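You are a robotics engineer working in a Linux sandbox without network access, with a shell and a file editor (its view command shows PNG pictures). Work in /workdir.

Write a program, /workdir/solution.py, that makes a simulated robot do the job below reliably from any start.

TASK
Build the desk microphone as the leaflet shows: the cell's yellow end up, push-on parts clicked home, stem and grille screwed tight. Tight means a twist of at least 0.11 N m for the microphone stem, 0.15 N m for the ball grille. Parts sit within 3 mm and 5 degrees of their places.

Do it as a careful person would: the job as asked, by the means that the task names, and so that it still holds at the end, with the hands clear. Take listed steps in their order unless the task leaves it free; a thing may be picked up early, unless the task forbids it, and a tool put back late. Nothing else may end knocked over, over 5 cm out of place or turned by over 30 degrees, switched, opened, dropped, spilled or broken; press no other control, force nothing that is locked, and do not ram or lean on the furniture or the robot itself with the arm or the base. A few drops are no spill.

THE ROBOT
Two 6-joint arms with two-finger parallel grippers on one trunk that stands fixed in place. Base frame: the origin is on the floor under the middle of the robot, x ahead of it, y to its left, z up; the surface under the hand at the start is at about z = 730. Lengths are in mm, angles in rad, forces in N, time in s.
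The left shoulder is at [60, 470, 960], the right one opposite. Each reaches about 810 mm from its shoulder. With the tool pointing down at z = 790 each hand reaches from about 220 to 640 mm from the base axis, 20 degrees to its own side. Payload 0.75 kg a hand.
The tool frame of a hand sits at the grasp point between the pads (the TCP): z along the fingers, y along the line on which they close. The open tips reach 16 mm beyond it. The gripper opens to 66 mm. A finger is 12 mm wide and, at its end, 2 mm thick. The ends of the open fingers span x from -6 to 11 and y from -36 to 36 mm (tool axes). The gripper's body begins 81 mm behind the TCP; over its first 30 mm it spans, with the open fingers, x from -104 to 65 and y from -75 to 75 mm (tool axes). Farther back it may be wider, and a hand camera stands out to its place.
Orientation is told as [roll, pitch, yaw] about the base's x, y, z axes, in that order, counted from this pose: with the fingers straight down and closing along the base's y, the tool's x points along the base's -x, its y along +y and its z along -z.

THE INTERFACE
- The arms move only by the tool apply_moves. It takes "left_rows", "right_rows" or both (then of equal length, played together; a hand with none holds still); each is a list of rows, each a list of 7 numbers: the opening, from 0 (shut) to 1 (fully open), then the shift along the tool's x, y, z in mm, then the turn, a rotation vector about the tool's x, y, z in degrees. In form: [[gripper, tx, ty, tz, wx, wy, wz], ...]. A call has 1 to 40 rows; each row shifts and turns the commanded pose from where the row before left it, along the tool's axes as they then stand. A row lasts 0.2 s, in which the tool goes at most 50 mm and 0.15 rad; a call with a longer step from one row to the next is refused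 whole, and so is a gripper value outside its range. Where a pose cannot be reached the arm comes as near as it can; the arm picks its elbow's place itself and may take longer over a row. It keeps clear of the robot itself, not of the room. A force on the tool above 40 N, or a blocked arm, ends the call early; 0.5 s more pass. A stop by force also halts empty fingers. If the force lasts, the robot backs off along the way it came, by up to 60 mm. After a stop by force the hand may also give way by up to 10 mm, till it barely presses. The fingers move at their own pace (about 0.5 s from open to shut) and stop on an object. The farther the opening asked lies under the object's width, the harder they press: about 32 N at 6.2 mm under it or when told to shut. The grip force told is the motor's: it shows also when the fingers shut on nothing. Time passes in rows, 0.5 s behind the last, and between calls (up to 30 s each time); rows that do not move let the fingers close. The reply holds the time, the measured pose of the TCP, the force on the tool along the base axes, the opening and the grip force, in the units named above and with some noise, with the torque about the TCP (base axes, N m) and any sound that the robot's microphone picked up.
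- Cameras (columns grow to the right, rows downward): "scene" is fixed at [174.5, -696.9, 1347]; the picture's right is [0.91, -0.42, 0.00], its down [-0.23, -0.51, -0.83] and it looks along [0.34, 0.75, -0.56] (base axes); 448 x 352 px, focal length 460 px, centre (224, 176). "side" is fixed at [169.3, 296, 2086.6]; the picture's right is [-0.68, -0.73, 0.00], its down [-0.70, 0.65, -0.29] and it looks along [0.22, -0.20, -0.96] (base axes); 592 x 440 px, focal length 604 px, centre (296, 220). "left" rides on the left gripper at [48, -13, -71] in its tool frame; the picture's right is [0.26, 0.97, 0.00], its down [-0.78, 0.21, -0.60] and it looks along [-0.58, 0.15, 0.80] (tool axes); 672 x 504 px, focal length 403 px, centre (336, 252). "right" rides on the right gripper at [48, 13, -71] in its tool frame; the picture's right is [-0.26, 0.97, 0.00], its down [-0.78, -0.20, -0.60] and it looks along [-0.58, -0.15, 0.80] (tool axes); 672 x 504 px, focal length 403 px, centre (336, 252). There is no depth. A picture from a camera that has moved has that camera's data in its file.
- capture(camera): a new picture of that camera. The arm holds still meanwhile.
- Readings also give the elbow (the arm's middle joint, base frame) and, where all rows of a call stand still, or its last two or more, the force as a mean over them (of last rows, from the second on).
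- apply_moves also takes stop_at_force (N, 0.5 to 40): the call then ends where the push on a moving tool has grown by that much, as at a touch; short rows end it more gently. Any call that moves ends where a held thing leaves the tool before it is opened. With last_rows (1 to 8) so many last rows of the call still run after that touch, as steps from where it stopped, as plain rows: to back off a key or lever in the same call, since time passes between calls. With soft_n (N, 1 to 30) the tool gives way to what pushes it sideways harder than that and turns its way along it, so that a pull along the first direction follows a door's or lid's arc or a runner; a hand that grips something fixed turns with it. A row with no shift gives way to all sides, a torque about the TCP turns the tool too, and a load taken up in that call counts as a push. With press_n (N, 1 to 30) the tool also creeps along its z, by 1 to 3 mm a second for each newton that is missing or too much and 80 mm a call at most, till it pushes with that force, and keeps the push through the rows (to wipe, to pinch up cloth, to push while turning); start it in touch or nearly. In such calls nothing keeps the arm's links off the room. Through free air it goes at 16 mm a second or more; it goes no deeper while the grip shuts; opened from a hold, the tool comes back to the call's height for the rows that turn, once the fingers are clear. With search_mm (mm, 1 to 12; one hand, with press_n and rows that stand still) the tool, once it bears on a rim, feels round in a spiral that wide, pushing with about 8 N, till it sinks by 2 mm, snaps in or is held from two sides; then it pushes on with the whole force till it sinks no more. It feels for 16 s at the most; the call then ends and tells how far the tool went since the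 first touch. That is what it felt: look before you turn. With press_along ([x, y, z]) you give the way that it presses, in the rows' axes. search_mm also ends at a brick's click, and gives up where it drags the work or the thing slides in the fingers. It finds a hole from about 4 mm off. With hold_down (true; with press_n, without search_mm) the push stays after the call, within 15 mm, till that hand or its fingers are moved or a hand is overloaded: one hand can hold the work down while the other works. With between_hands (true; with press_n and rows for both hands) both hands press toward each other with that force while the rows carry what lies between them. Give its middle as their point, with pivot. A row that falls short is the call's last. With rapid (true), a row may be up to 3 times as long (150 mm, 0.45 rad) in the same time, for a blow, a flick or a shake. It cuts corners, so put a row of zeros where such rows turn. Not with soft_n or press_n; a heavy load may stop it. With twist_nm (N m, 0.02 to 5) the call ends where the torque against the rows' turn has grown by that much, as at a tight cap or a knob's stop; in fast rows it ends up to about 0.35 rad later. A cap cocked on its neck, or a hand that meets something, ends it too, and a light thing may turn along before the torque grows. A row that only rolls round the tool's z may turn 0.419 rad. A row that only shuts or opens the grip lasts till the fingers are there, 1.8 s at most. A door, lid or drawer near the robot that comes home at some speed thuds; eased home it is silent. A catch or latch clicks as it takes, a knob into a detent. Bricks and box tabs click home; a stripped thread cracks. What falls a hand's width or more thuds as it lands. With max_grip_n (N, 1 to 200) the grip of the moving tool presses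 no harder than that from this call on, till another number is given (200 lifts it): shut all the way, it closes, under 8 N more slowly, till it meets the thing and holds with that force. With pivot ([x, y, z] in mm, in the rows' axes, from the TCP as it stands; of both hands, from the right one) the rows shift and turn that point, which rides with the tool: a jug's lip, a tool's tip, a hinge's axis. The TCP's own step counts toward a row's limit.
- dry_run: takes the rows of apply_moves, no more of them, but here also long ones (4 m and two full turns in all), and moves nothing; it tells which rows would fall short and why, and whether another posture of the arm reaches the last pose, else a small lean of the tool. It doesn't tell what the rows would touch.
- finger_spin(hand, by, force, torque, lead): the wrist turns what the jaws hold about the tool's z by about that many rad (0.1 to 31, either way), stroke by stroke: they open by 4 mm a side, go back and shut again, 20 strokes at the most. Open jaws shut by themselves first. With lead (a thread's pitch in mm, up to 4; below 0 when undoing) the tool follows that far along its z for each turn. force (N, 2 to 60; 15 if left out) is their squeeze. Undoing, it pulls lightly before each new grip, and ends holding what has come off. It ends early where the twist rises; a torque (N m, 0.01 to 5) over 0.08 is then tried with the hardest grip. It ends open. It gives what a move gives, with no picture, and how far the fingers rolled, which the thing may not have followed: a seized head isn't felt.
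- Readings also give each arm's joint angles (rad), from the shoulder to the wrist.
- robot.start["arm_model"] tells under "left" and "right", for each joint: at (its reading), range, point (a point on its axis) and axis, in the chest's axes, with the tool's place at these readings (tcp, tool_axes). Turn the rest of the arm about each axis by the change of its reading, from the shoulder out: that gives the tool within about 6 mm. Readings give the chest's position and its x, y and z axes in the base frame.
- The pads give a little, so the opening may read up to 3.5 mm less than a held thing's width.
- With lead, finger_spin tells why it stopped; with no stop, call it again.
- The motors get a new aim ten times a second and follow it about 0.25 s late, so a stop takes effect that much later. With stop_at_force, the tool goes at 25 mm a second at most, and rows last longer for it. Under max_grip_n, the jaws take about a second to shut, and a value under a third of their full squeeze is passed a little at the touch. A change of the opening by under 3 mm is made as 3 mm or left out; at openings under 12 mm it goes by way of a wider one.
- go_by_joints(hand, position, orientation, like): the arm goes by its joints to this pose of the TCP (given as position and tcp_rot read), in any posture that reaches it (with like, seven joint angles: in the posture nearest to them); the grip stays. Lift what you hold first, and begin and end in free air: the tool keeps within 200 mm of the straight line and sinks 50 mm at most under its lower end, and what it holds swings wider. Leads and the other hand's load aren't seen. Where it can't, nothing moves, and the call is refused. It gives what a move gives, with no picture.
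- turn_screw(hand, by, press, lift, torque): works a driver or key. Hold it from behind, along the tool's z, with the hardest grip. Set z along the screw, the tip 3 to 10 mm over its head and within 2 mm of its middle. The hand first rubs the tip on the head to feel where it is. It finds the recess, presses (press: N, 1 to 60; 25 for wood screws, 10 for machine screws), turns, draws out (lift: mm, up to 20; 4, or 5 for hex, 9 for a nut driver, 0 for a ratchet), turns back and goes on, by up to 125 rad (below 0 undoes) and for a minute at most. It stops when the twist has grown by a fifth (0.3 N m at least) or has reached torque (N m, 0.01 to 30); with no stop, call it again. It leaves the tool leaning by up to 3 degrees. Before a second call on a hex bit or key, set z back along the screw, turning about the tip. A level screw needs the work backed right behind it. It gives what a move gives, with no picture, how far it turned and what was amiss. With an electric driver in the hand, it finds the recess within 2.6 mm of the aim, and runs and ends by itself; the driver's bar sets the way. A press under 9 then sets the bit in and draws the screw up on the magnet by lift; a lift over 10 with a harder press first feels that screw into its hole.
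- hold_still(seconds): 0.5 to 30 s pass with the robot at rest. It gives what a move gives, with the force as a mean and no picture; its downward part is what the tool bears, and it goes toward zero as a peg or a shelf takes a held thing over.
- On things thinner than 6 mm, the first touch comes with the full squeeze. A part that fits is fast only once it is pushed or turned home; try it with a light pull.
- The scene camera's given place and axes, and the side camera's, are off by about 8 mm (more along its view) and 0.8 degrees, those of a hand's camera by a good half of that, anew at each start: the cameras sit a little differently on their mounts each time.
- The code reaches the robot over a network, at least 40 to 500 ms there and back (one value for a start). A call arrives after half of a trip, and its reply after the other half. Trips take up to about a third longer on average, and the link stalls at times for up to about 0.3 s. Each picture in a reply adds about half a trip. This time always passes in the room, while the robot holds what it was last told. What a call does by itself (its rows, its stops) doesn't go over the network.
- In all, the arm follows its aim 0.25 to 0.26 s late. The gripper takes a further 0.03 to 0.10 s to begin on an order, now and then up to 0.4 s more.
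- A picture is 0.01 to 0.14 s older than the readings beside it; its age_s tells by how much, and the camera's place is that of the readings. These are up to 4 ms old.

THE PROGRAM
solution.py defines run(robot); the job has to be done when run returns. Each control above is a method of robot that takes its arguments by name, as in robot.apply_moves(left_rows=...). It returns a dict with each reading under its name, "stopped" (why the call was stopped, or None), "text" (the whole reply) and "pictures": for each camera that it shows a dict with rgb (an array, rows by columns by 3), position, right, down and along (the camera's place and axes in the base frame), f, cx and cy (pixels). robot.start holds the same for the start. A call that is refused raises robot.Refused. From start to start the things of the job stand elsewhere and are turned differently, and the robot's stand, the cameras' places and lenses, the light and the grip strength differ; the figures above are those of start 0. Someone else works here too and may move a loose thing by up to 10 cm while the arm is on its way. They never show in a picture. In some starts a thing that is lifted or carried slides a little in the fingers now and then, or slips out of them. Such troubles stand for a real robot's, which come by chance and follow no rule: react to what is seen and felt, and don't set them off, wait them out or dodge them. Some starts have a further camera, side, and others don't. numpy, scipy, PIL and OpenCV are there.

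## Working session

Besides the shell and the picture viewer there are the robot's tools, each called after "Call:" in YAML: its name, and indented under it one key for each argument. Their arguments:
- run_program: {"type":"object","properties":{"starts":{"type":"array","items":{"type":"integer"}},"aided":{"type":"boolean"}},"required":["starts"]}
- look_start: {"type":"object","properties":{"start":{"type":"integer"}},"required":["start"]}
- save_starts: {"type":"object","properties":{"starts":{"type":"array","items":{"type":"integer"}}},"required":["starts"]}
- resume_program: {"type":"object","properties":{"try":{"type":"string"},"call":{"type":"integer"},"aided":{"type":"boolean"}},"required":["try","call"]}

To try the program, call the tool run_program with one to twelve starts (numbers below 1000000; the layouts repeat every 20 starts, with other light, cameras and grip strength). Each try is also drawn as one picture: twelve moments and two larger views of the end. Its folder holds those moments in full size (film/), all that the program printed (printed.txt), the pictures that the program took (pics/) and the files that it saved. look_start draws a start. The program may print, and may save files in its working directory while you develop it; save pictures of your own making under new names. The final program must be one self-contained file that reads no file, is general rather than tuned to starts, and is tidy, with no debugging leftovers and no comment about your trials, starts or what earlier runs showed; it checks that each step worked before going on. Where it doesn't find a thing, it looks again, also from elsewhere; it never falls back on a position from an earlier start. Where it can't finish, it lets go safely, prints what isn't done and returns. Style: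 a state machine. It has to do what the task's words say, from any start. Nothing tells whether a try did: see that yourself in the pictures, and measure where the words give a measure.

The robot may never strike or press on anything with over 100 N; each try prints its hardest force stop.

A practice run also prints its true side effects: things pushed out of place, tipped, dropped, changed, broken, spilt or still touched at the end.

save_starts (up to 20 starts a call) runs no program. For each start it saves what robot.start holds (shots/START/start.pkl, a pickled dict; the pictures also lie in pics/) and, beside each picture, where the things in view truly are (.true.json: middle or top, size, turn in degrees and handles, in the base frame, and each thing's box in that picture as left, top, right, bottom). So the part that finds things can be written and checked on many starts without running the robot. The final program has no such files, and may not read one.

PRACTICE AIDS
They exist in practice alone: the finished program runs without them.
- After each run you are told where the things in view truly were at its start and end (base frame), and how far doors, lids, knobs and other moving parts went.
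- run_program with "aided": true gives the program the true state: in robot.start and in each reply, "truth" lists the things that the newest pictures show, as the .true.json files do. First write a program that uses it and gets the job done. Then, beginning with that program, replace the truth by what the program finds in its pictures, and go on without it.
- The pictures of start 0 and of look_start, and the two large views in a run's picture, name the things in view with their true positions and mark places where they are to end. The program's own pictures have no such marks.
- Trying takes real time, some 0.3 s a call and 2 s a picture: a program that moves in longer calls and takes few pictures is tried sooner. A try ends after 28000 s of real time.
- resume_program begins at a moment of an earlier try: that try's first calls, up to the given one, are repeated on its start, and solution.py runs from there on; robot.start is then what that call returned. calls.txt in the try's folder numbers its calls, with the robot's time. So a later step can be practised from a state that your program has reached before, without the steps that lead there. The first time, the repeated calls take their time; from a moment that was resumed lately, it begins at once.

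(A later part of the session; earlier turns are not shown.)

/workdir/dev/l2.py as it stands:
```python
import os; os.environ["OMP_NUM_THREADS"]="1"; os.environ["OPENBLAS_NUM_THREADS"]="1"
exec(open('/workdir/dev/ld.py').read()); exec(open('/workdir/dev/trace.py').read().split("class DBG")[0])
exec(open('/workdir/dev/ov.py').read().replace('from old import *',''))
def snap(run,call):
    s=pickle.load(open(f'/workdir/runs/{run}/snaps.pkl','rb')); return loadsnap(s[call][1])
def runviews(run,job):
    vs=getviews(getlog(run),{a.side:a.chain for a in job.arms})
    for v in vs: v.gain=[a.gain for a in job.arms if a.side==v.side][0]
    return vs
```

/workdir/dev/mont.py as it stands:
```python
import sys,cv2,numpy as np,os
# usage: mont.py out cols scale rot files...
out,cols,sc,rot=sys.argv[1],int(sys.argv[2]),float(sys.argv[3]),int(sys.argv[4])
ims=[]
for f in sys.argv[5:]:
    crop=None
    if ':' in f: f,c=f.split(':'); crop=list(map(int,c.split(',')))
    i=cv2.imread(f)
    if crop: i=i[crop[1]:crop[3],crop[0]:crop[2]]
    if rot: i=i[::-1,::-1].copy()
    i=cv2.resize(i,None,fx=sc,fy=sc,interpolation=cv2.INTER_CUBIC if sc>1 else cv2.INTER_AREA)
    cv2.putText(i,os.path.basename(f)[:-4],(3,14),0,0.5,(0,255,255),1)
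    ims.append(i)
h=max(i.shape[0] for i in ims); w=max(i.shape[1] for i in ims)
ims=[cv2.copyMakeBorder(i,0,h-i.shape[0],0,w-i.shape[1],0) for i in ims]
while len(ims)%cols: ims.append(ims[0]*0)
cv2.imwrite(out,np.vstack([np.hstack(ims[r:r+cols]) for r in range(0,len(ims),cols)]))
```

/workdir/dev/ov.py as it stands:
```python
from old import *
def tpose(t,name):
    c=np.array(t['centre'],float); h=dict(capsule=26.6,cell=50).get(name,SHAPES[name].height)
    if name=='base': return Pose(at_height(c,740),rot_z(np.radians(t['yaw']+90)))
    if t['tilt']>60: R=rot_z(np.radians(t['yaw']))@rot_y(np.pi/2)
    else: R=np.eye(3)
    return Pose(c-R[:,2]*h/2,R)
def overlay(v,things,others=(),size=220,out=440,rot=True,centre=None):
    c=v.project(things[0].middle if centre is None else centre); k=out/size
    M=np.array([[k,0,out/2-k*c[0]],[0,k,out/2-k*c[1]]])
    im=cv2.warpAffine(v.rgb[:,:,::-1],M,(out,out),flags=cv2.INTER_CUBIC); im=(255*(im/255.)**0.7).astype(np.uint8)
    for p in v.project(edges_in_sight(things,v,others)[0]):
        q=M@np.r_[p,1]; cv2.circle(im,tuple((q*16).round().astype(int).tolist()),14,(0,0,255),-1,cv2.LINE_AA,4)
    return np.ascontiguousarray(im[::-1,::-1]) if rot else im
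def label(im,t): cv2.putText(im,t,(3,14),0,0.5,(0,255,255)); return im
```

View /tmp/k131.png

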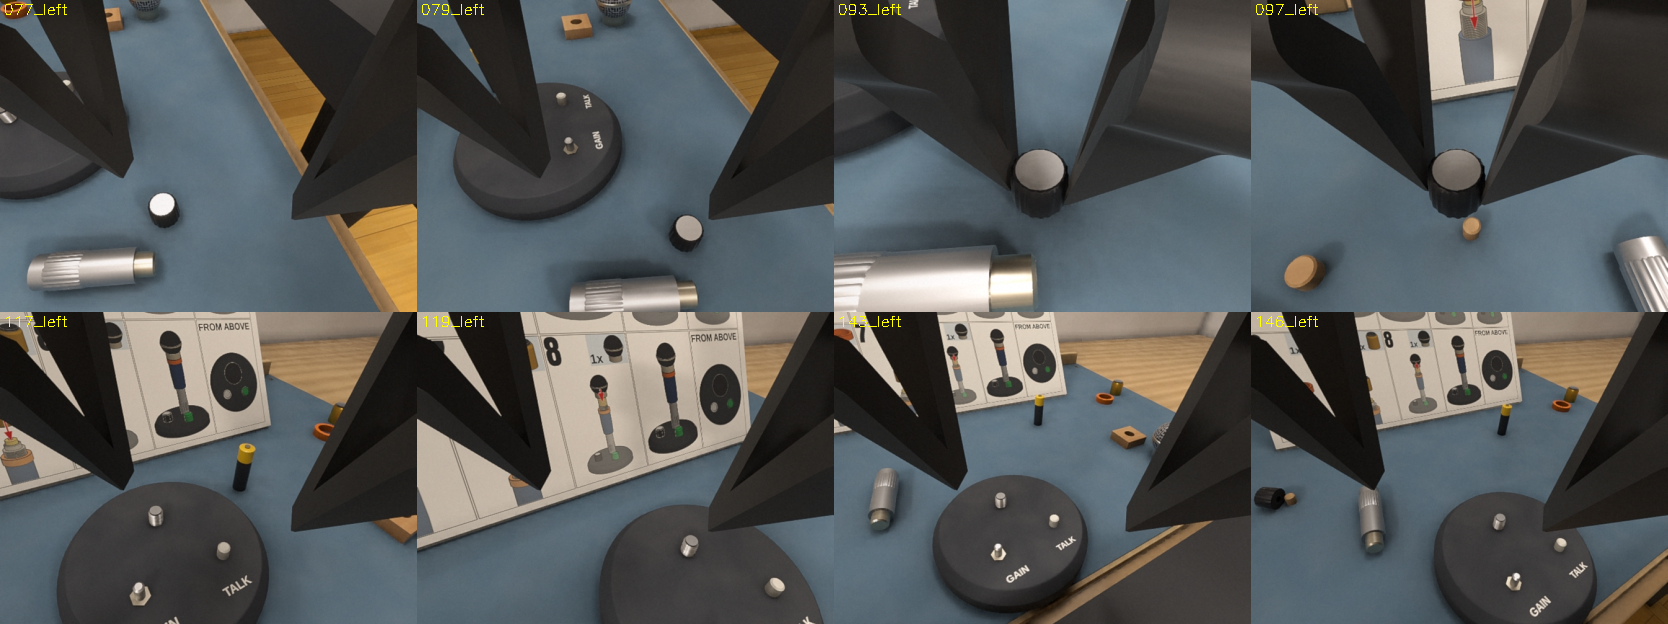

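View /tmp/grasps0.png

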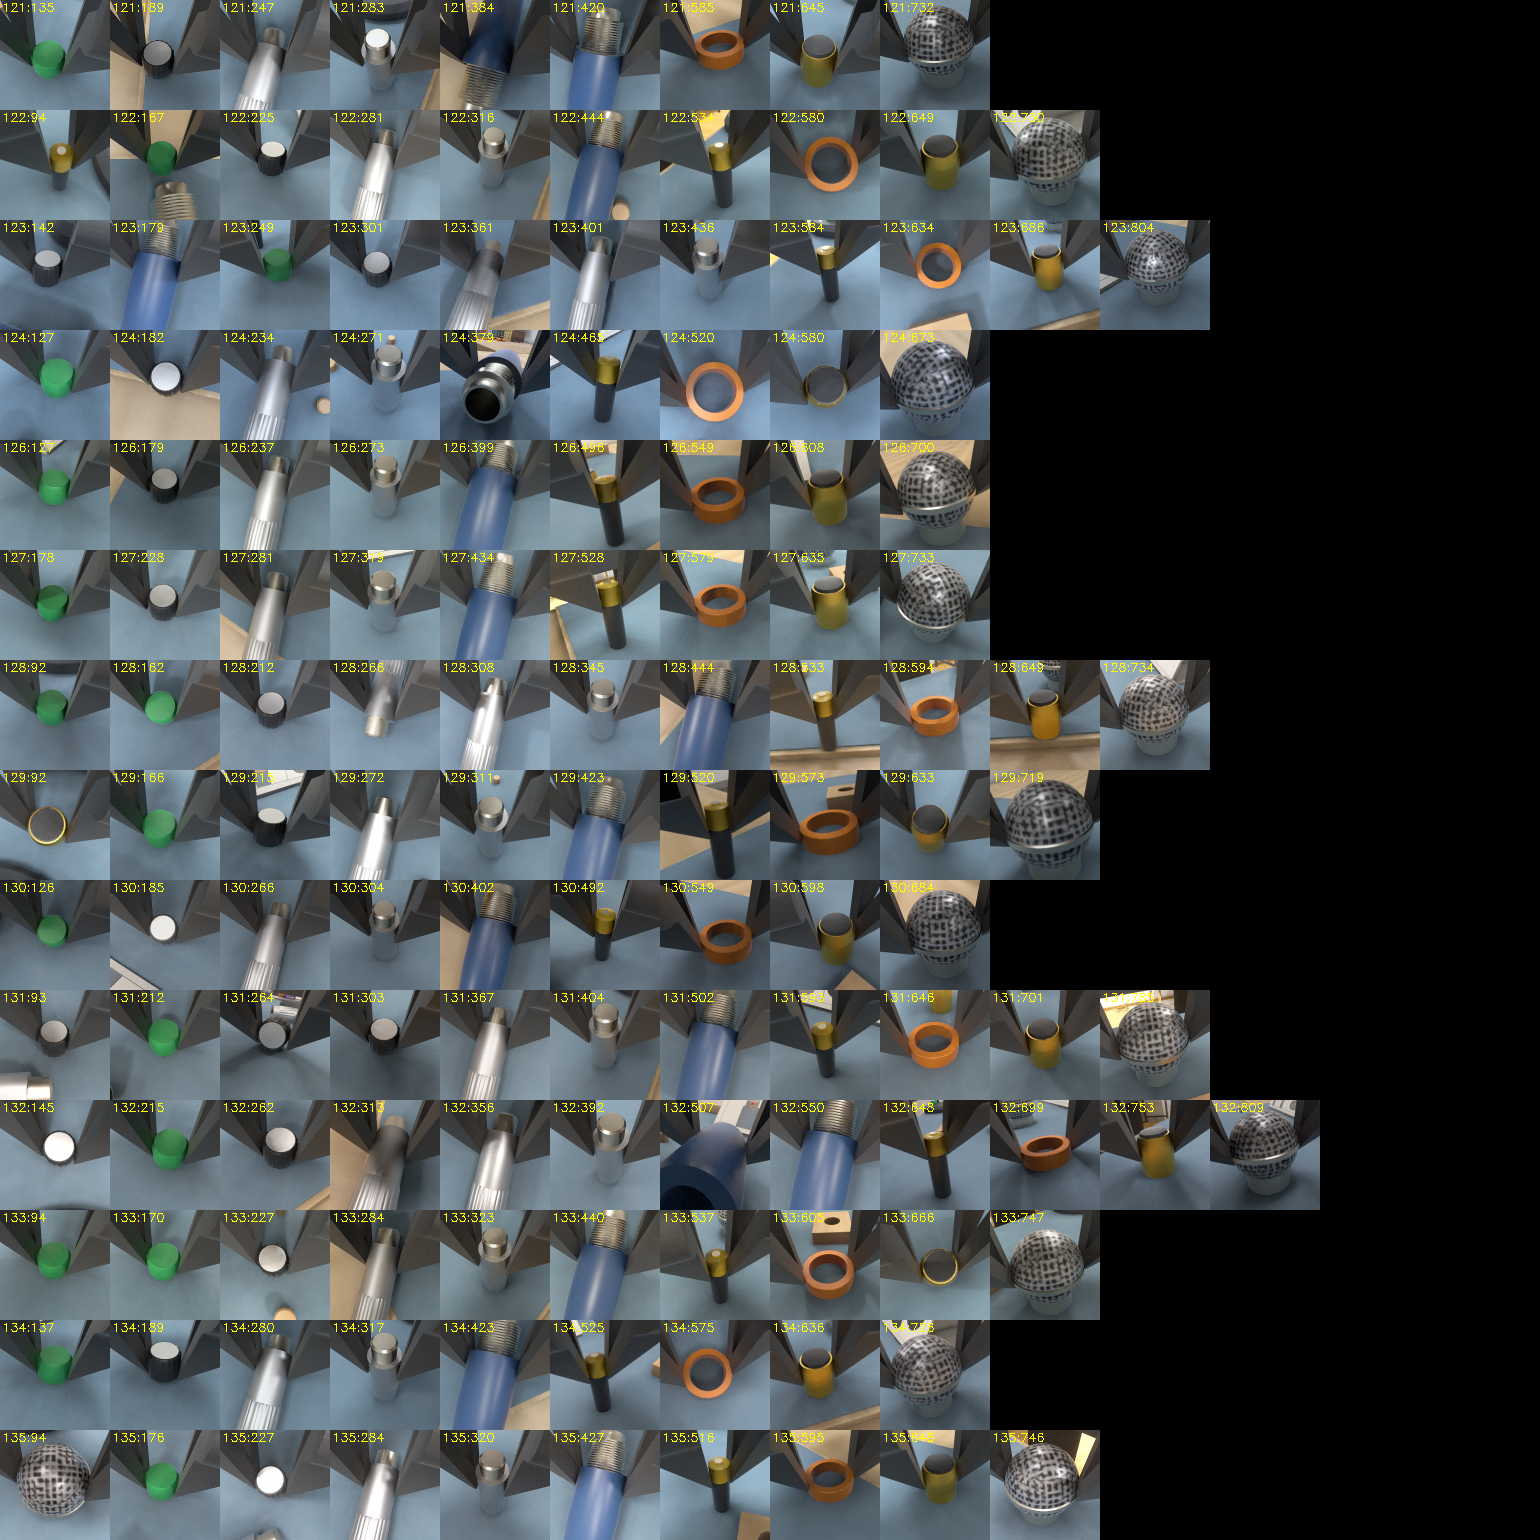

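View /tmp/grasps1.png

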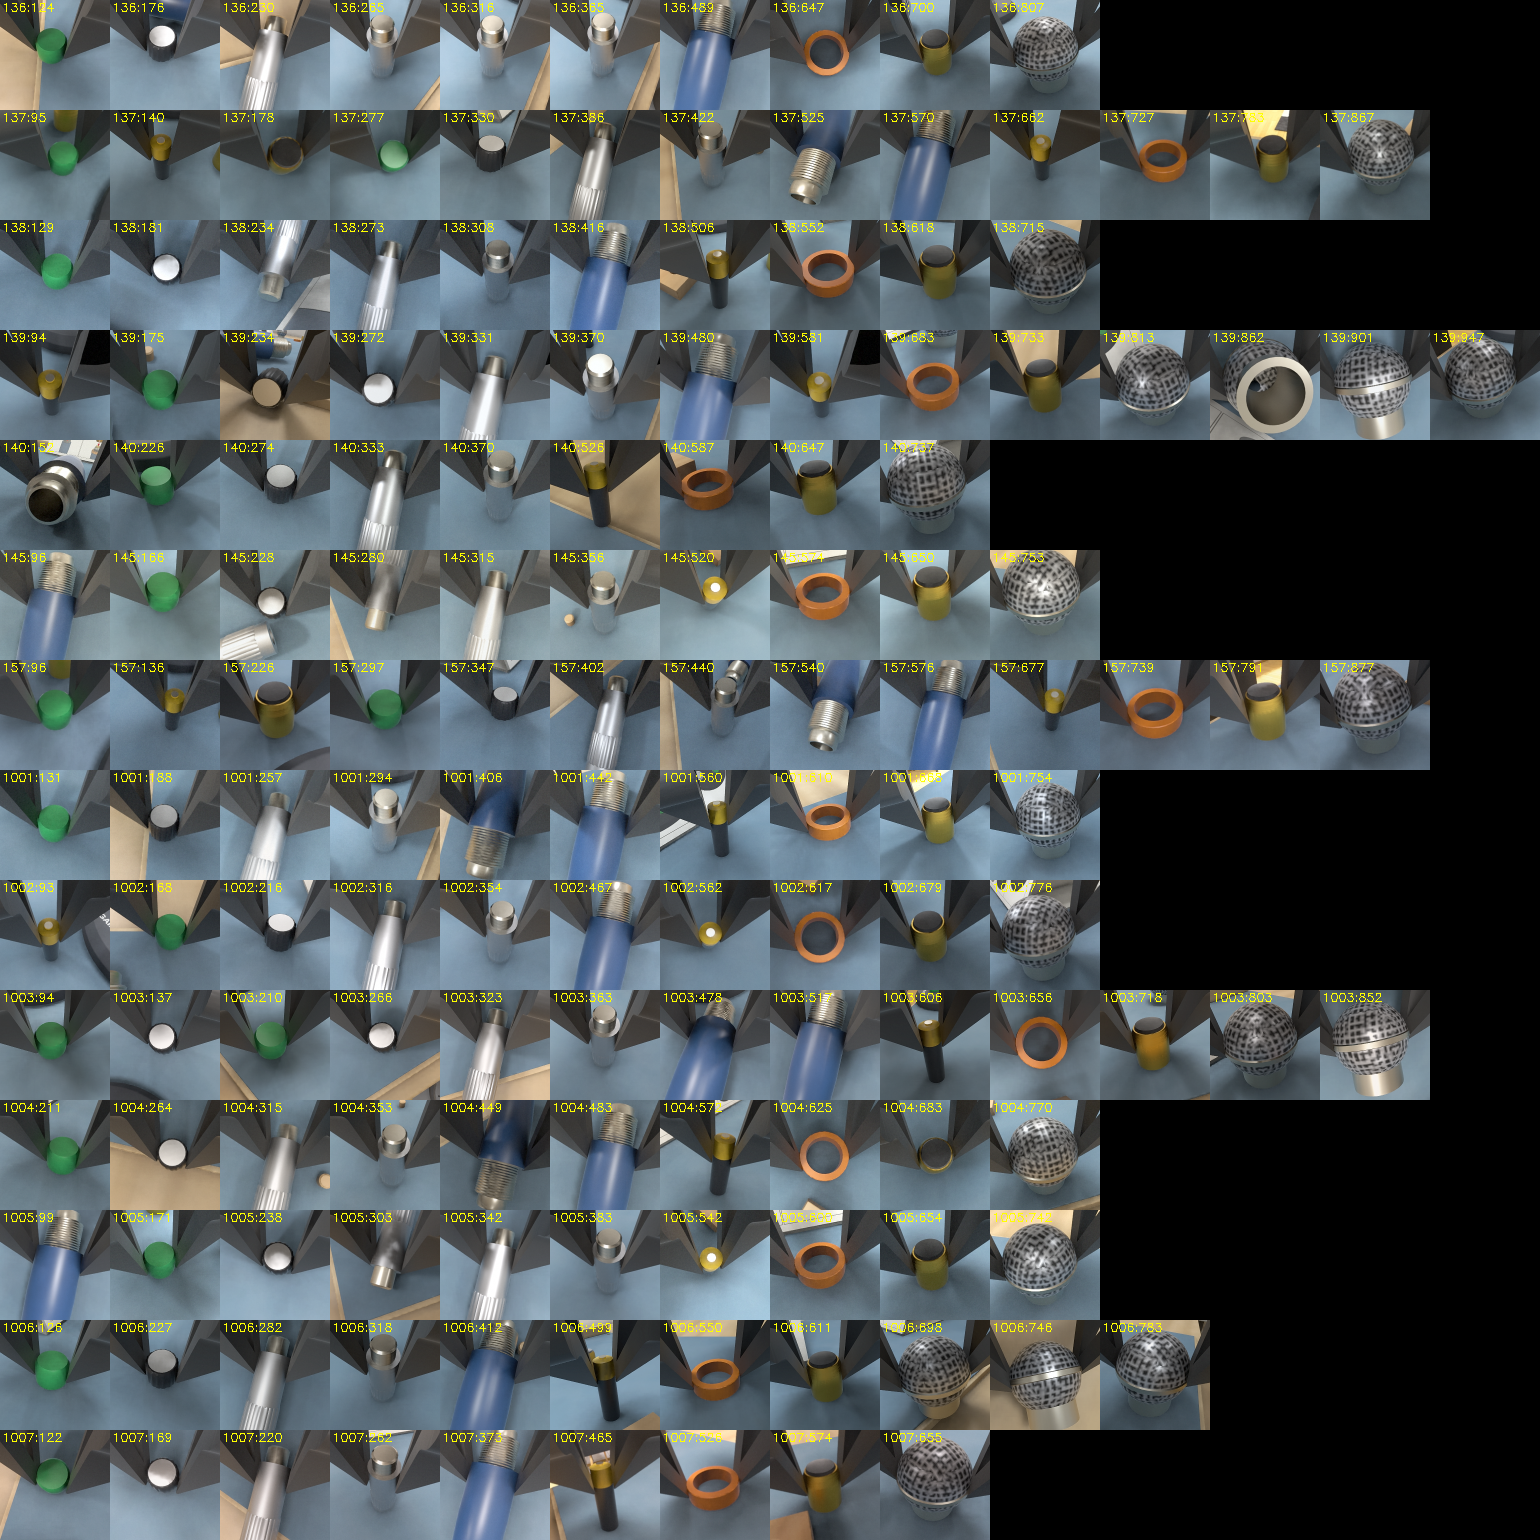

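View /tmp/grasps2.png

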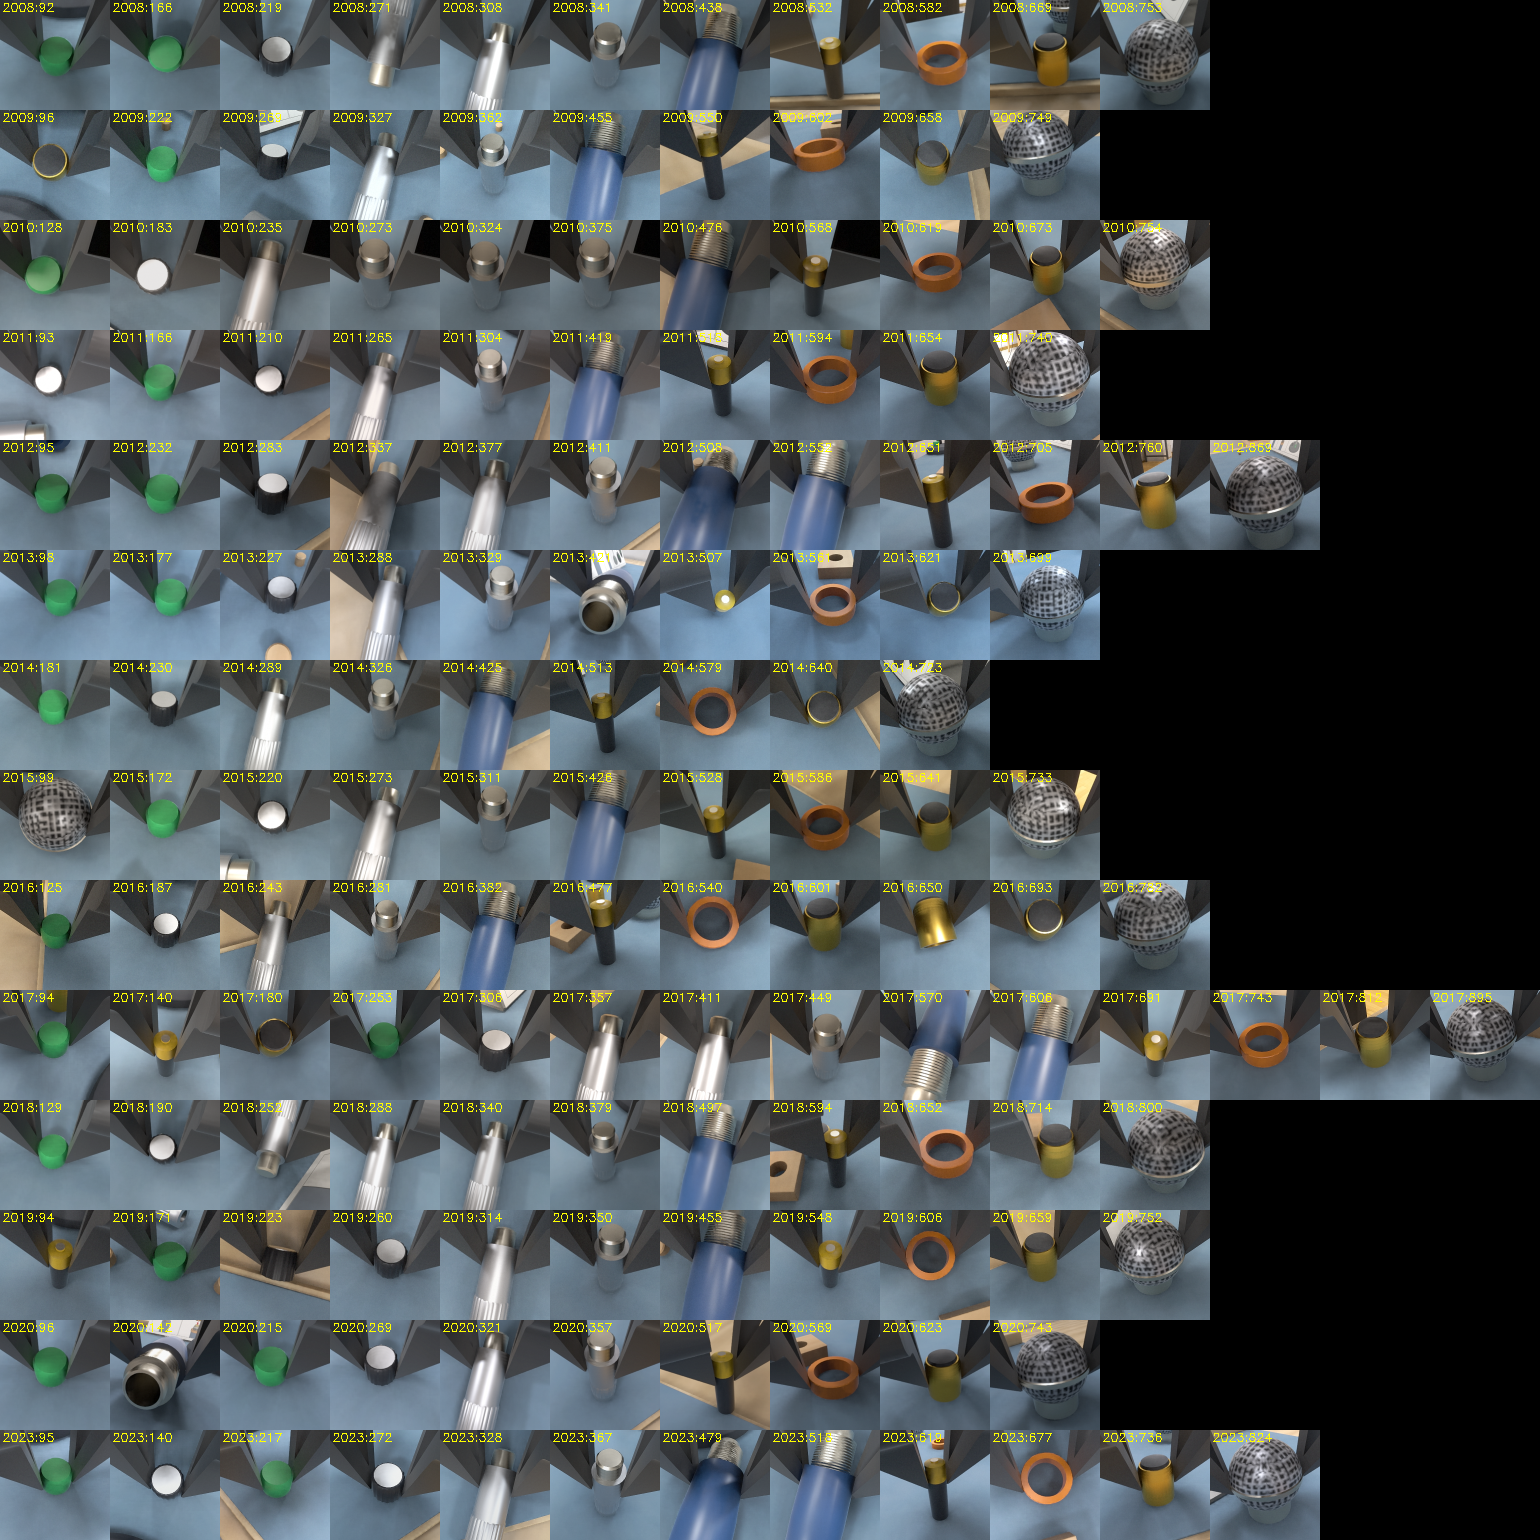

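```bash
cd /workdir && sed -n 836,890p solution.py && sed -n 1253,1400p solution.py
```

```text
               "cell": 0.22, "ring": 0.22, "capsule": 0.17, "grille": 0.12}
RESTING_TILTS = {"base": (0,), "stem": (0, 90), "barrel": (0, 90), "ring": (0, 90), "grille": (0, 75, 115, 150, 180)}
GRID_STEP = 4.0
GRID = np.stack(np.meshgrid(np.arange(160, 720, GRID_STEP), np.arange(-600, 600, GRID_STEP), indexing="ij"), -1)


def grid_cell(points):
    cells = np.round((points[..., :2] - GRID[0, 0]) / GRID_STEP).astype(int)
    return tuple(np.moveaxis(np.clip(cells, 0, np.array(GRID.shape[:2]) - 1), -1, 0))


def lifted(places, z):
    return np.concatenate([places[..., :2], np.broadcast_to(z, places.shape[:-1])[..., None]], -1)


def seen_as(materials, views, points):
    """For each view: whether it shows these points in the colour of one of the materials."""
    pixels = [view.project(points) for view in views]
    return np.array([view.shows(uv) & (np.max([view.likeness(uv, m) for m in materials], 0) > 0.5)
                     for view, uv in zip(views, pixels)])


class Board:
    """What stays put: the mat's outline, the wooden fittings on it, the leaflet and the robot's trunk."""

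    def __init__(self, views, leaflet):
        self.leaflet = leaflet
        bare = cv2.morphologyEx(seen_as([MAT], views, lifted(GRID, BOARD_Z)).any(0).astype(np.uint8),
                                cv2.MORPH_OPEN, np.ones((2, 2)), anchor=(0, 0))
        _, labels, areas, _ = cv2.connectedComponentsWithStats(cv2.dilate(bare, np.ones((5, 5))))
        mat = (bare > 0) & (labels == 1 + np.argmax(areas[1:, cv2.CC_STAT_AREA]))
        inside = cv2.fillConvexPoly(bare * 0, cv2.convexHull(cv2.findNonZero(mat.astype(np.uint8))), 1)
        self.inset = GRID_STEP * (cv2.distanceTransform(inside, cv2.DIST_L2, 5)
                                  - cv2.distanceTransform(1 - inside, cv2.DIST_L2, 5))
        places = GRID[(self.inset > 12) & ~mat & ~self.behind_leaflet(GRID, 15)]
        columns = lifted(places[:, None] + np.zeros((8, 1)), BOARD_Z + 4.0 * np.arange(8))
        solid = np.cumprod(~seen_as([MAT], views, columns).any(0), 1) > 0
        votes = [seen_as(materials, views, columns[:, 1]).sum(0) for materials in ([WOOD], PART_MATERIALS)]
        wooden = votes[0] > votes[1]
        self.fittings = columns[wooden][solid[wooden]]
        sheet = np.stack(np.meshgrid(np.arange(-225, 226, 15) - leaflet[1], np.arange(0, 301, 15)), -1).reshape(-1, 2)
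        sheet = sheet_points(leaflet[0], sheet)
        self.stand = np.vstack([sheet, lifted(sheet[-31:] + 100 * EX, BOARD_Z)])
        trunk = list(itertools.product([TRUNK_FRONT], range(-600, 601, 15), TRUNK_LEVELS))
        self.points = np.vstack([self.fittings, self.stand, trunk])
        self.rim = lifted(GRID[(self.inset > GRID_STEP) & (self.inset < 7 * GRID_STEP)], BOARD_Z)

    def behind_leaflet(self, points, margin):
        offset = points[..., :2] - self.leaflet
        return (offset[..., 0] > -margin) & (np.abs(offset[..., 1]) < LEAFLET_SIZE[0] / 2 + margin)

    def level(self, points):
        return np.where(self.inset[grid_cell(points)] > -2 * GRID_STEP, BOARD_Z, TABLE_Z)


    def points(self, *without, axis=None):
        """Points on all obstacles, leaving out the named things and what lies about an upright axis."""
        clouds = [skin_of([thing], 400 if thing.name == "base" else 100)[0] for thing in self.besides(*without)]
        points = np.vstack([self.board.points, *clouds])
        return points if axis is None else points[norm((points - axis)[:, :2]) > 30]

    def space(self, arm, **leaving_out):
        points = np.vstack([self.points(**leaving_out), arm_points(self.partner(arm))])
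        return Space(arm.chain, points, arm.width, arm.held)

    def reach(self, points, tip, opening, arms, leans=(*LEANS, -45), without=()):
        """The best way for an empty hand to put its tip at all these points, with the same axes."""
        obstacles, options = self.points(*without, axis=points[0]), []
        for arm, lean in itertools.product(arms, leans):
            poses = [pose for point in points for pose in descent(point, tool_axes(pitch=lean), 25)]
            cost, R = Space(arm.chain, obstacles, opening).posture(poses, tip)
            radial = abs(unit(points[-1] - points[0]) @ unit(at_height(points[0] - arm.chain.shoulder, 0)))
            options.append(Grasp(cost + 0.4 * (lean / 35) ** 2 - radial, arm, points[0], R, tip, opening))
        if cheapest(options) is None:
            raise Trouble("the work is out of the hand's reach")
        return cheapest(options)

    def grasps(self, thing):
        """The ways to take a thing: for each arm and lean, the best yaw.  About a lying one the hand may also roll."""
        part, axis, points = PARTS[thing.name], thing.pose.R[:, 2], self.points(thing.name)
        lying = thing.lying
        point = thing.point(part.grips[int(lying)])
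        room = point[2] - prism_corners(thing)[:, 2].min()
        if self.board.level(point) < BOARD_Z:
            points = np.vstack([points, self.board.rim])
        leans = np.radians((19, 28, 40, -40, 0) if lying else LEANS if axis[2] > 0 else (40, -40))
        rolls = np.radians((0, 13, -13, 26, -26) if lying else (0,))
        for arm, spare in itertools.product(self.arms, (FINGER_ROOM, 9)):
            opening = min(2 * thing.shape.radius + spare, FULL_OPENING)
            space = Space(arm.chain, points, opening)
            for lean, roll in itertools.product(leans, rolls):
                axes = turn(EX * roll) @ rot_y(lean) @ DOWNWARD
                bite = min(part.bite, (room - 1.5 - np.abs(axes[2, :2]) @ (5, opening / 2)) / -axes[2, 2])
                if roll and bite < 2:
                    continue
                tip = vec(0.5 if part.fixing == "screw" and not lying else 3, 0, FINGER_END - bite)
                for yaws in [[np.degrees(bearing(axis * end))] for end in (1, -1)] if lying else [range(0, 360, 15)]:
                    cost, R = space.posture(descent(point, axes), tip, yaws)
                    repeats = sum(old.arm is arm and norm(rotvec(old.R.T @ R)) < 0.3 for old in self.tried)
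                    cost += 1.07 * lean ** 2 + 40 * abs(roll) + 0.1 * (FINGER_ROOM - spare) + 3 * max(0, repeats - 1)
                    yield Grasp(cost, arm, point, R, tip, opening)

    def plan(self, thing, kinds=("seat", "stand", "lay")):
        """The grasp that gets a thing furthest along, with the whole cost; None if there is none."""
        best, sequels = None, {}
        for grasp in sorted(self.grasps(thing), key=lambda grasp: grasp.cost):
            limit = best.cost if best else np.inf
            if grasp.cost >= limit:
                break
            held = Thing(thing.name, relative(Pose(grasp.point - grasp.R @ grasp.tip, grasp.R), thing.pose))
            place = self.destination(grasp.arm, held, grasp.tip, kinds, limit - grasp.cost, sequels)
            best = cheapest([grasp._replace(cost=grasp.cost + place.cost), *filter(None, [best])])
        return best

    def destination(self, arm, held, tip, kinds, limit=np.inf, sequels=None):
        """The best place for a thing held at `tip`: its seat, or a spot to take it from anew."""
        name, part, shape = held.name, PARTS[held.name], held.shape
        grip, opening = (tip - held.pose.p) @ held.pose.R[:, 2], min(2 * shape.radius + FINGER_ROOM, FULL_OPENING)
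        best, sequels = NOWHERE, {} if sequels is None else sequels
        if "seat" in kinds and part.slants[0] < slant(held) < part.slants[1]:
            point = self.seat(name, part.rests + grip).p
            space = Space(arm.chain, self.points(name, axis=point), opening)
            cost, R = space.posture(descent(point, righting(held), part.meets - part.rests + 10), tip)
            best = Place(cost, "seat", point, R)
        axis = DOWNWARD @ held.pose.R[:, 2]
        level = vec(np.copysign(0.97, axis[0]), 0, np.clip(axis[2], -0.26, 0.26) * (axis[2] < -0.7))
        tilt = np.radians(np.clip(abs(slant(held)) - 36, 0, 16)) * (grip < 35)      # a squat part rights itself
        rests = (("stand", 3, vec(np.copysign(np.sin(tilt), axis[0]), 0, np.cos(tilt)), grip + shape.radius * tilt),
                 ("lay", 12, unit(level), shape.radius + 2))
        for kind, penalty, direction, height in rests:
            if kind not in kinds or axis @ direction < 0.3 or min(best.cost, limit) < penalty:
                continue
            space = Space(arm.chain, self.points(name), opening)
            for nuisance, spot in self.spots(arm, held):
                if penalty + nuisance >= min(best.cost, limit):
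                    break
                poses = descent(spot + UP * height, righting(held, direction))
                if kind == "lay":
                    poses += descent(poses[0].p, tool_axes(pitch=28, yaw=np.degrees(bearing(direction))))
                cost, R = space.posture(poses, tip)
                cost += penalty + nuisance
                if kind == "stand" and cost < min(best.cost, limit):
                    if tuple(spot) not in sequels:
                        sequels[tuple(spot)] = self.foreseen(name).plan(Thing(name, Pose(spot, np.eye(3))), ["seat"])
                    cost += sequels[tuple(spot)].cost if sequels[tuple(spot)] else np.inf
                best = cheapest([best, Place(cost, kind, spot + UP * height, R)], NOWHERE)
        return best

    def spots(self, arm, thing):
        """Free places on the mat, well apart, with the nuisance of using each, least first."""
        places, base = GRID[::3, ::3][self.board.inset[::3, ::3] > 35], self.things["base"].pose.p[:2]
        gap = cKDTree(self.points(thing.name)[:, :2]).query(places)[0] - thing.shape.radius
        lane = segment_distance(places, base, base + (self.berth - self.stud)[:2]) - thing.shape.radius
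        own, builder = (norm(places - one.chain.shoulder[:2]) for one in (arm, self.builder))
        fitter = builder if PARTS[thing.name].slants[0] > -10 else np.minimum(own, builder)
        apart = norm(places - self.berth[:2])
        nuisance = (np.maximum(0, 80 - gap) / 40) ** 2 + np.abs(apart - 170) / 150 \
            + np.maximum(0, own - 520) / 150 + np.maximum(0, fitter - 480) / 50
        nuisance += 2 * sum(norm(places - spot[:2]) < 40 for name, spot in self.used if name == thing.name)
        usable, chosen = (gap > 25) & (lane > BASE_RADIUS + 28) & (apart > 115), []
        for i in sorted(np.flatnonzero(usable), key=lambda i: nuisance[i]):
            if len(chosen) < 24 and all(norm(places[i] - spot[:2]) > 45 for _, spot in chosen):
                chosen.append((nuisance[i], at_height(places[i], BOARD_Z)))
        return chosen

    def in_lane(self, points, shifts):
        """For each shift of the base, whether it would come near any of these points."""
        base, points = self.things["base"].pose.p[:2], points[:, None, :2]
        near = segment_distance(points, base, base + shifts[:, :2]) < BASE_RADIUS + 20
        return (near & (np.sum((points - base) * shifts[:, :2], -1) > 0)).any(0)

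    def choose_berth(self):
        """Where the stud is to be, so that the builder's hand can stand upright over it and the other can help."""
        long_parts = [thing for thing in self.besides() if thing.name in ("stem", "barrel")]
        self.builder = min(self.arms, key=lambda arm: sum(norm(t.middle - arm.chain.shoulder) for t in long_parts))
        centres = GRID[::2, ::2][(self.board.inset[::2, ::2] >= BASE_RADIUS) & (GRID[::2, ::2, 0] > TRUNK_FRONT + 85)]
        shifts = np.vstack([np.zeros(2), centres - self.things["base"].pose.p[:2]])
        studs = self.stud[:2] + shifts
        near, far = (norm(studs - arm.chain.shoulder[:2]) for arm in (self.builder, self.partner(self.builder)))
        shifts, studs, near, far = (values[(near < 525) & (far < 660)] for values in (shifts, studs, near, far))
        cost = np.maximum(0, near - 495) / 25 + np.maximum(0, far - 540) / 60 + norm(shifts) / 300
        cost += np.where(self.in_lane(self.board.fittings, shifts), np.inf, 0.5 * (norm(shifts) > 0))
        for thing in self.besides(*self.fitted):
            cost += 1.5 * self.in_lane(skin_of([thing], 60)[0], shifts)
            cost += np.clip((130 - norm(studs - thing.middle[:2])) / 60, 0, 0.5)
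        if not np.isfinite(cost).any():
            raise Trouble("there is no place for the base within reach of both hands")
        self.berth = at_height(studs[np.argmin(cost)], self.stud[2])

    def blocker(self):
        """A loose part that is in the base's way, or could not be taken once the base is at its berth."""
        for thing in sorted(self.besides(*self.fitted), key=lambda thing: list(PARTS).index(thing.name)):
            crowded = norm((thing.middle - self.berth)[:2]) < 160
            if (self.in_lane(skin_of([thing], 60)[0], (self.berth - self.stud)[None])[0]
                    or crowded and self.foreseen(thing.name).plan(thing) is None):
                return thing.name
        return None


# ------------------------------------------------------------------ skills

THREAD_TURN, THREAD_PITCH, STROKE = 6 * np.pi, 1.5, 2.8
EMPTY_SIGHT = vec(-18, 38, 100)          # where an empty hand has a thing to look at it (tool axes)
```

```bash
cd /workdir && A=$(ls -d runs/06[0-7]_start139) && B=$(ls -d runs/06[0-7]_start2019) && python dev/mont.py /tmp/k139.png 4 0.7 0 $A/pics/000_side.png $A/pics/000_scene.png $A/pics/036_left.png $A/pics/038_left.png $B/pics/000_side.png $B/pics/000_scene.png $(ls $B/pics/03[5-9]_left.png | head -2) 2>&1 | tail -3; ls $A/pics | grep png | head -24 | tr '\n' ' '; ls $B/pics | grep png | head -24 | tr '\n' ' '; cat dev/mk.sh; cat dev/trace.py | head -120; cat dev/stest.py
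```

```text
    i=cv2.resize(i,None,fx=sc,fy=sc,interpolation=cv2.INTER_CUBIC if sc>1 else cv2.INTER_AREA)
cv2.error: OpenCV(4.12.0) /io/opencv/modules/imgproc/src/resize.cpp:4208: error: (-215:Assertion failed) !ssize.empty() in function 'resize'

000_left.png 000_right.png 000_scene.png 000_side.png 010_left.png 012_left.png 015_left.png 017_left.png 020_left.png 022_left.png 024_left.png 027_left.png 029_left.png 032_left.png 034_left.png 037_left.png 039_left.png 043_right.png 045_right.png 048_right.png 050_right.png 053_right.png 055_right.png 057_right.png 000_left.png 000_right.png 000_scene.png 000_side.png 010_left.png 012_left.png 015_left.png 017_left.png 020_left.png 022_left.png 024_left.png 027_left.png 029_left.png 032_left.png 034_left.png 037_left.png 039_left.png 043_right.png 045_right.png 048_right.png 050_right.png 053_right.png 055_right.png 057_right.png #!/bin/bash
# usage: mk.sh [extra python line ...]
cd /workdir; cat src/*.py dev/wrap.py dev/trace.py > solution.py
for l in "$@"; do echo "$l" >> solution.py; done
python -m pyflakes solution.py 2>/dev/null | head; python -c "import ast;ast.parse(open('solution.py').read())"


import pickle, time, traceback, io, os
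np.set_printoptions(suppress=True,linewidth=220,precision=1)
_G=globals()
class _P(pickle.Pickler):
    def persistent_id(s,o):
        if isinstance(o,type) and _G.get(o.__name__) is o: return ('g',o.__name__)
        if isinstance(o,Shape): return ('s',[k for k,v in SHAPES.items() if v is o][0])
        if type(o).__name__=='Log': return ('r',)
class _U(pickle.Unpickler):
    def persistent_load(s,i): return _G[i[1]] if i[0]=='g' else SHAPES[i[1]] if i[0]=='s' else s.robot
def loadsnap(blob,robot=None):
    u=_U(io.BytesIO(blob)); u.robot=robot; World.tried=[]; World.used=[]; return u.load()
class DBG: f=None; r=None; job=None; snaps={}; depth=0
def dbg(*a):
    if DBG.f: print(f'{DBG.r.n():4d}','  '*DBG.depth+' '.join(str(x) for x in a),file=DBG.f,flush=True)
def _tr(n):
    t=TR.get(n); return '' if not t else f"true {np.array(t['centre'])} tilt {t.get('tilt')} yaw {t.get('yaw')}"
def _th(t): return 'None' if t is None else f"{t.name} {t.middle} ax {np.array2string(t.pose.R[:,2],precision=3)}"
def _wrap(owner,name,show,before=None):
    f=owner[name] if isinstance(owner,dict) else getattr(owner,name)
    @functools.wraps(f)
    def g(*a,**k):
        t=time.process_time(); b=before(*a,**k) if before else None
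        o=f(*a,**k); s=show(o,b,*a,**k); t=time.process_time()-t
        if s: dbg(s,f'({t:.1f}s)' if t>2 else '')
        return o
    if isinstance(owner,dict): owner[name]=g
    else: setattr(owner,name,g)
def _state(name):
    f=getattr(Job,name)
    @functools.wraps(f)
    def g(job):
        if not job.views:
            rd=job.link.readings; job.link.readings={k:v for k,v in rd.items() if k not in('pictures','truth')}
            b=io.BytesIO(); _P(b).dump(job); job.link.readings=rd; DBG.snaps.setdefault(DBG.r.n(),(name,b.getvalue()))
        DBG.depth=0; dbg('==',name,job.name or '',f"t={job.link.readings['clock']:.0f}"); DBG.depth=1
        if STOP and STOP(name,job): return None
        try:
            if name=='carry' and job.name in DROPS and job.arm.holds() and (job.name not in('stem','barrel') or job.visits['carry',job.name]>=DROPS.get('nth',1)):
                up=DROPS.pop(job.name); a=job.arm
                if up>0:
                    for ang in (DROPS.get('tilt',0),-DROPS.get('tilt',0),0):
                        R=a.goal.R@rot_y(np.radians(ang)); q=a.chain.joints(a.goal.p+UP*up-R@a.tip,R)
                        if within_limits(q,0.05) and np.abs(q-a.q).max()<1.8 and job.world.space(a).clearance(q)>12:
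                            job.hands.hover(a,a.goal.p+UP*up,R); break
                dbg('DROP',job.name,up); a.set_opening(a.width+7); a.set_opening(0); raise Trouble('dropped on purpose')
            return f(job)
        except Trouble as e:
            dbg('!! TROUBLE',e,'@',' < '.join(f'{x.name}' for x in traceback.extract_tb(e.__traceback__)[::-1] if x.name!='g')); raise
        except Exception: dbg(traceback.format_exc()); raise
    setattr(Job,name,g)
STOP=None; RESUME=None; DROPS={}; LOSE=set()
def _F(a): return f"F{a.reading('ft_force')} w{a.width}"
def _mm(m): return f'e{m.edges:.2f} c{m.colour:.2f} n{m.count} m{merit(m):.2f}'
def install():
    for n in 'calibrate survey identify choose drag fetch carry set_down offer press screw straighten check recover finish'.split():
        if hasattr(Job,n): _state(n)
    _wrap(Arm,'lower',lambda o,b,a,p,*r,**k:f'lower {a.side[0]} to {p} miss {a.pose.p-p} n{DBG.r.n()-b} trim {a.trim*1e3} {_F(a)}',lambda *a,**k:DBG.r.n())
    _wrap(Arm,'push',lambda o,b,a,p,m,*r,**k:f'push {a.side[0]} {m}N miss {a.pose.p-p} n{DBG.r.n()-b} clicks {a.link.clicks} {_F(a)}',lambda *a,**k:DBG.r.n())
    push=Arm.push
    def push2(a,*r,**k):
        o=push(a,*r,**k)
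        if DBG.job.name in LOSE and k.get('wiggles'):
            LOSE.discard(DBG.job.name); dbg('LOSE',DBG.job.name); a.relax(); a.set_opening(a.width+7); a.held=None; raise Trouble('lost on purpose')
        return o
    Arm.push=push2
    _wrap(Arm,'roll',lambda o,b,a,an,*r,**k:f"roll {an:.2f} Tz {a.reading('wrist_torque')[2]:.2f} lag {a.chain.sign*(a.aim-a.q)[5]*1e3:.0f} at {a.pose.p} {_F(a)} clicks {a.link.clicks}")
    _wrap(Hands,'shut_on',lambda o,b,h,a,n,*r,**k:f"shut {a.side[0]} {n} at {a.pose.p} {_F(a)} grip {a.reading('grasp_force')}")
    _wrap(_G,'search',lambda o,b,n,*r,**k:f'search {_th(o) if o else n+" NONE"} {_mm(DBG.ms.get(id(o))) if o else max([merit(m) for m in DBG.ms.values()],default=0)} {_tr(n)}',lambda *a,**k:(setattr(DBG,'quiet',1),setattr(DBG,'ms',{})))
    def al(o,b,things,views,fr,*r,**k):
        DBG.ms[id(things[0])]=o; DBG.keep.append(things[0]); DBG.keep=DBG.keep[-30:]
        if any(x.name=='search' for x in traceback.extract_stack(limit=8)): return
        t=things[0]; hand=not views[0].tool.p.any(); d=''
        if hand and t.name in TR and DBG.job.arm: d=f"true {(np.array(TR[t.name]['centre'])-DBG.job.arm.chain.tool(views[-1].q).p)@DBG.job.arm.chain.tool(views[-1].q).R}"
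        return f"align{'(hand)' if hand else ''} x{len(things)} {_th(t)} moved {t.middle-b} {_mm(o)} {d if hand else _tr(t.name)}"
    DBG.ms={}; DBG.keep=[]
    _wrap(_G,'align',al,lambda things,*a,**k:things[0].middle)
    _wrap(World,'choose_berth',lambda o,b,w:f'berth {w.berth} from {w.stud}')
    def pl(o,b,w,t,kinds=None):
        if w is DBG.job.world: return f'plan {t.name} '+(f'{o.arm.side} cost {o.cost:.1f} lean {np.degrees(np.arccos(min(1,-o.R[2,2]))):.0f} open {o.opening:.0f} q {np.array2string(o.arm.chain.joints(o.point-o.R@o.tip,o.R),precision=2)}' if o else 'NONE')
    _wrap(World,'plan',pl)
    _wrap(World,'destination',lambda o,b,w,a,h,t,k,*r:None if r else f'dest {o.kind} {o.point} cost {o.cost:.1f} slant {slant(h):.0f}')
    _wrap(Space,'route',lambda o,b,*a:f'route {len(o)} stops' if len(o)>3 else None)
    _wrap(Link,'call',lambda o,b,l,c,**k:(f"{c} STOPPED {o['stopped']}" if o.get('stopped') else f"heard {o['heard']}" if o.get('heard') and o['heard']!='snap' else f"SHORT {o['text'][:200]}" if 'short' in o.get('text','') else None))
def run(robot):
    r=Log(robot); DBG.r=r; DBG.f=open('dbg.txt','w'); DBG.snaps={}; r.base=0; r.n=lambda: len(r.log)-1+r.base
    install()
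    try:
        if RESUME:
            snaps=pickle.load(open(f'/workdir/runs/{RESUME[0]}/snaps.pkl','rb')); name,blob=snaps[RESUME[1]]; r.base=RESUME[1]
            DBG.snaps={k:v for k,v in snaps.items() if k<=RESUME[1]}
            job=DBG.job=loadsnap(blob,r); job.run(getattr(job,RESUME[2] if len(RESUME)>2 else name))
        else:
            job=DBG.job=Job(r); job.run(job.calibrate)
        if TR:
            for cam in ('left','scene'): r.capture(camera=cam)
            DBG.depth=0
            for n in ['base',*PARTS]: dbg('END',n,_tr(n))
    except Exception:
        dbg(traceback.format_exc()); raise
    finally:
        r.save(); pickle.dump(DBG.snaps,open('snaps.pkl','wb'))
exec(open('/workdir/dev/l2.py').read())
import sys,re
from multiprocessing import Pool
def one(run):
    cv2.setNumThreads(1)
    S=pickle.load(open(f'/workdir/runs/{run}/snaps.pkl','rb')); out=[]
    calls=[int(l.split()[0]) for l in open(f'/workdir/runs/{run}/dbg.txt') if '== identify' in l][:NMAX]
    job=loadsnap(S[min(k for k in S if k>=60)][1]); W=job.world
    B=W.board; sh=B.points[len(B.fittings):len(B.fittings)+31*21]; B.stand=np.vstack([sh, lifted(sh[-31:] + 100 * EX, BOARD_Z)])
    allv=runviews(run,job)
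    for c in calls:
        vs=allv[8:13]+allv[21:26] if c==60 else [v for v in allv if v.i<=c][-10:]
        T=[v for v in allv if v.i<=c][-1].truth; W.things={}; W.fitted=['base']; job.hands.find_base(vs); s=f'{run} {c}:'
        for n in SEARCH_ORDER:
            t=time.process_time(); th=search(n,vs,W.board,W.besides())
            if th: W.things[n]=th
            m=merit(align([Thing(n,th.pose)],vs,resting_freedom(th,.5,.5),W.besides(n),(1,))) if th else 0
            e=norm(th.middle-T[n]['centre']) if th and n in T else -1
            if th and n in T and (abs(th.pose.R[2,2])<.5)!=(T[n]['tilt']>45) or th and n in ('stem','barrel') and c==60 and th.pose.R[:,2]@rot_z(np.radians(T[n]['yaw']))[:,0]*(1 if n=='stem' else -1)<.9: s+=' AXIS'
            s+=f' {n[:4]} {m:.2f}/{e:.0f}'+('' if 0<=e<9 else f' !!{e:.0f}')
        out.append(s)
    return '\n'.join(out)
NMAX=int(sys.argv[1])
with Pool(2) as p:
    for r in p.imap(one,sys.argv[2:]): print(r,flush=True)
```

```bash
cd /workdir && A=$(ls -d runs/06[0-7]_start139) && B=$(ls -d runs/06[0-7]_start2019) && python dev/mont.py /tmp/k139.png 3 0.85 0 $A/pics/000_side.png $A/pics/037_left.png $A/pics/039_left.png $B/pics/000_side.png $B/pics/037_left.png $B/pics/039_left.png; cat dev/l2.py | head -60; ls runs/*/snaps.pkl | wc -l; ls runs/*/snaps.pkl | tail -50 | tr '\n' ' '
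```

```text
import os; os.environ["OMP_NUM_THREADS"]="1"; os.environ["OPENBLAS_NUM_THREADS"]="1"
exec(open('/workdir/dev/ld.py').read()); exec(open('/workdir/dev/trace.py').read().split("class DBG")[0])
exec(open('/workdir/dev/ov.py').read().replace('from old import *',''))
def snap(run,call):
    s=pickle.load(open(f'/workdir/runs/{run}/snaps.pkl','rb')); return loadsnap(s[call][1])
def runviews(run,job):
    vs=getviews(getlog(run),{a.side:a.chain for a in job.arms})
    for v in vs: v.gain=[a.gain for a in job.arms if a.side==v.side][0]
    return vs
65
runs/037_start12/snaps.pkl runs/037_start19/snaps.pkl runs/037_start21/snaps.pkl runs/037_start22/snaps.pkl runs/037_start24/snaps.pkl runs/037_start25/snaps.pkl runs/037_start27/snaps.pkl runs/038_start10/snaps.pkl runs/038_start11/snaps.pkl runs/038_start13/snaps.pkl runs/038_start14/snaps.pkl runs/038_start15/snaps.pkl runs/038_start16/snaps.pkl runs/038_start9/snaps.pkl runs/039_start17/snaps.pkl runs/039_start18/snaps.pkl runs/039_start20/snaps.pkl runs/039_start23/snaps.pkl runs/039_start28/snaps.pkl runs/039_start39/snaps.pkl runs/039_start41/snaps.pkl runs/041_start43/snaps.pkl runs/041_start46/snaps.pkl runs/041_start52/snaps.pkl runs/041_start59/snaps.pkl runs/042_start44/snaps.pkl runs/042_start47/snaps.pkl runs/042_start48/snaps.pkl runs/042_start79/snaps.pkl runs/043_start48/snaps.pkl runs/043_start63/snaps.pkl runs/043_start74/snaps.pkl runs/043_start79/snaps.pkl runs/045_start105/snaps.pkl runs/046_start105/snaps.pkl runs/046_start62/snaps.pkl runs/046_start66/snaps.pkl runs/047_start62/snaps.pkl runs/050_start117/snaps.pkl runs/050_start119/snaps.pkl runs/056_start117/snaps.pkl runs/056_start119/snaps.pkl runs/056_start63/snaps.pkl runs/057_start63/snaps.pkl runs/058_start2/snaps.pkl runs/058_start5/snaps.pkl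 runs/059_start2/snaps.pkl runs/059_start5/snaps.pkl runs/064_start1004/snaps.pkl runs/064_start157/snaps.pkl 
```

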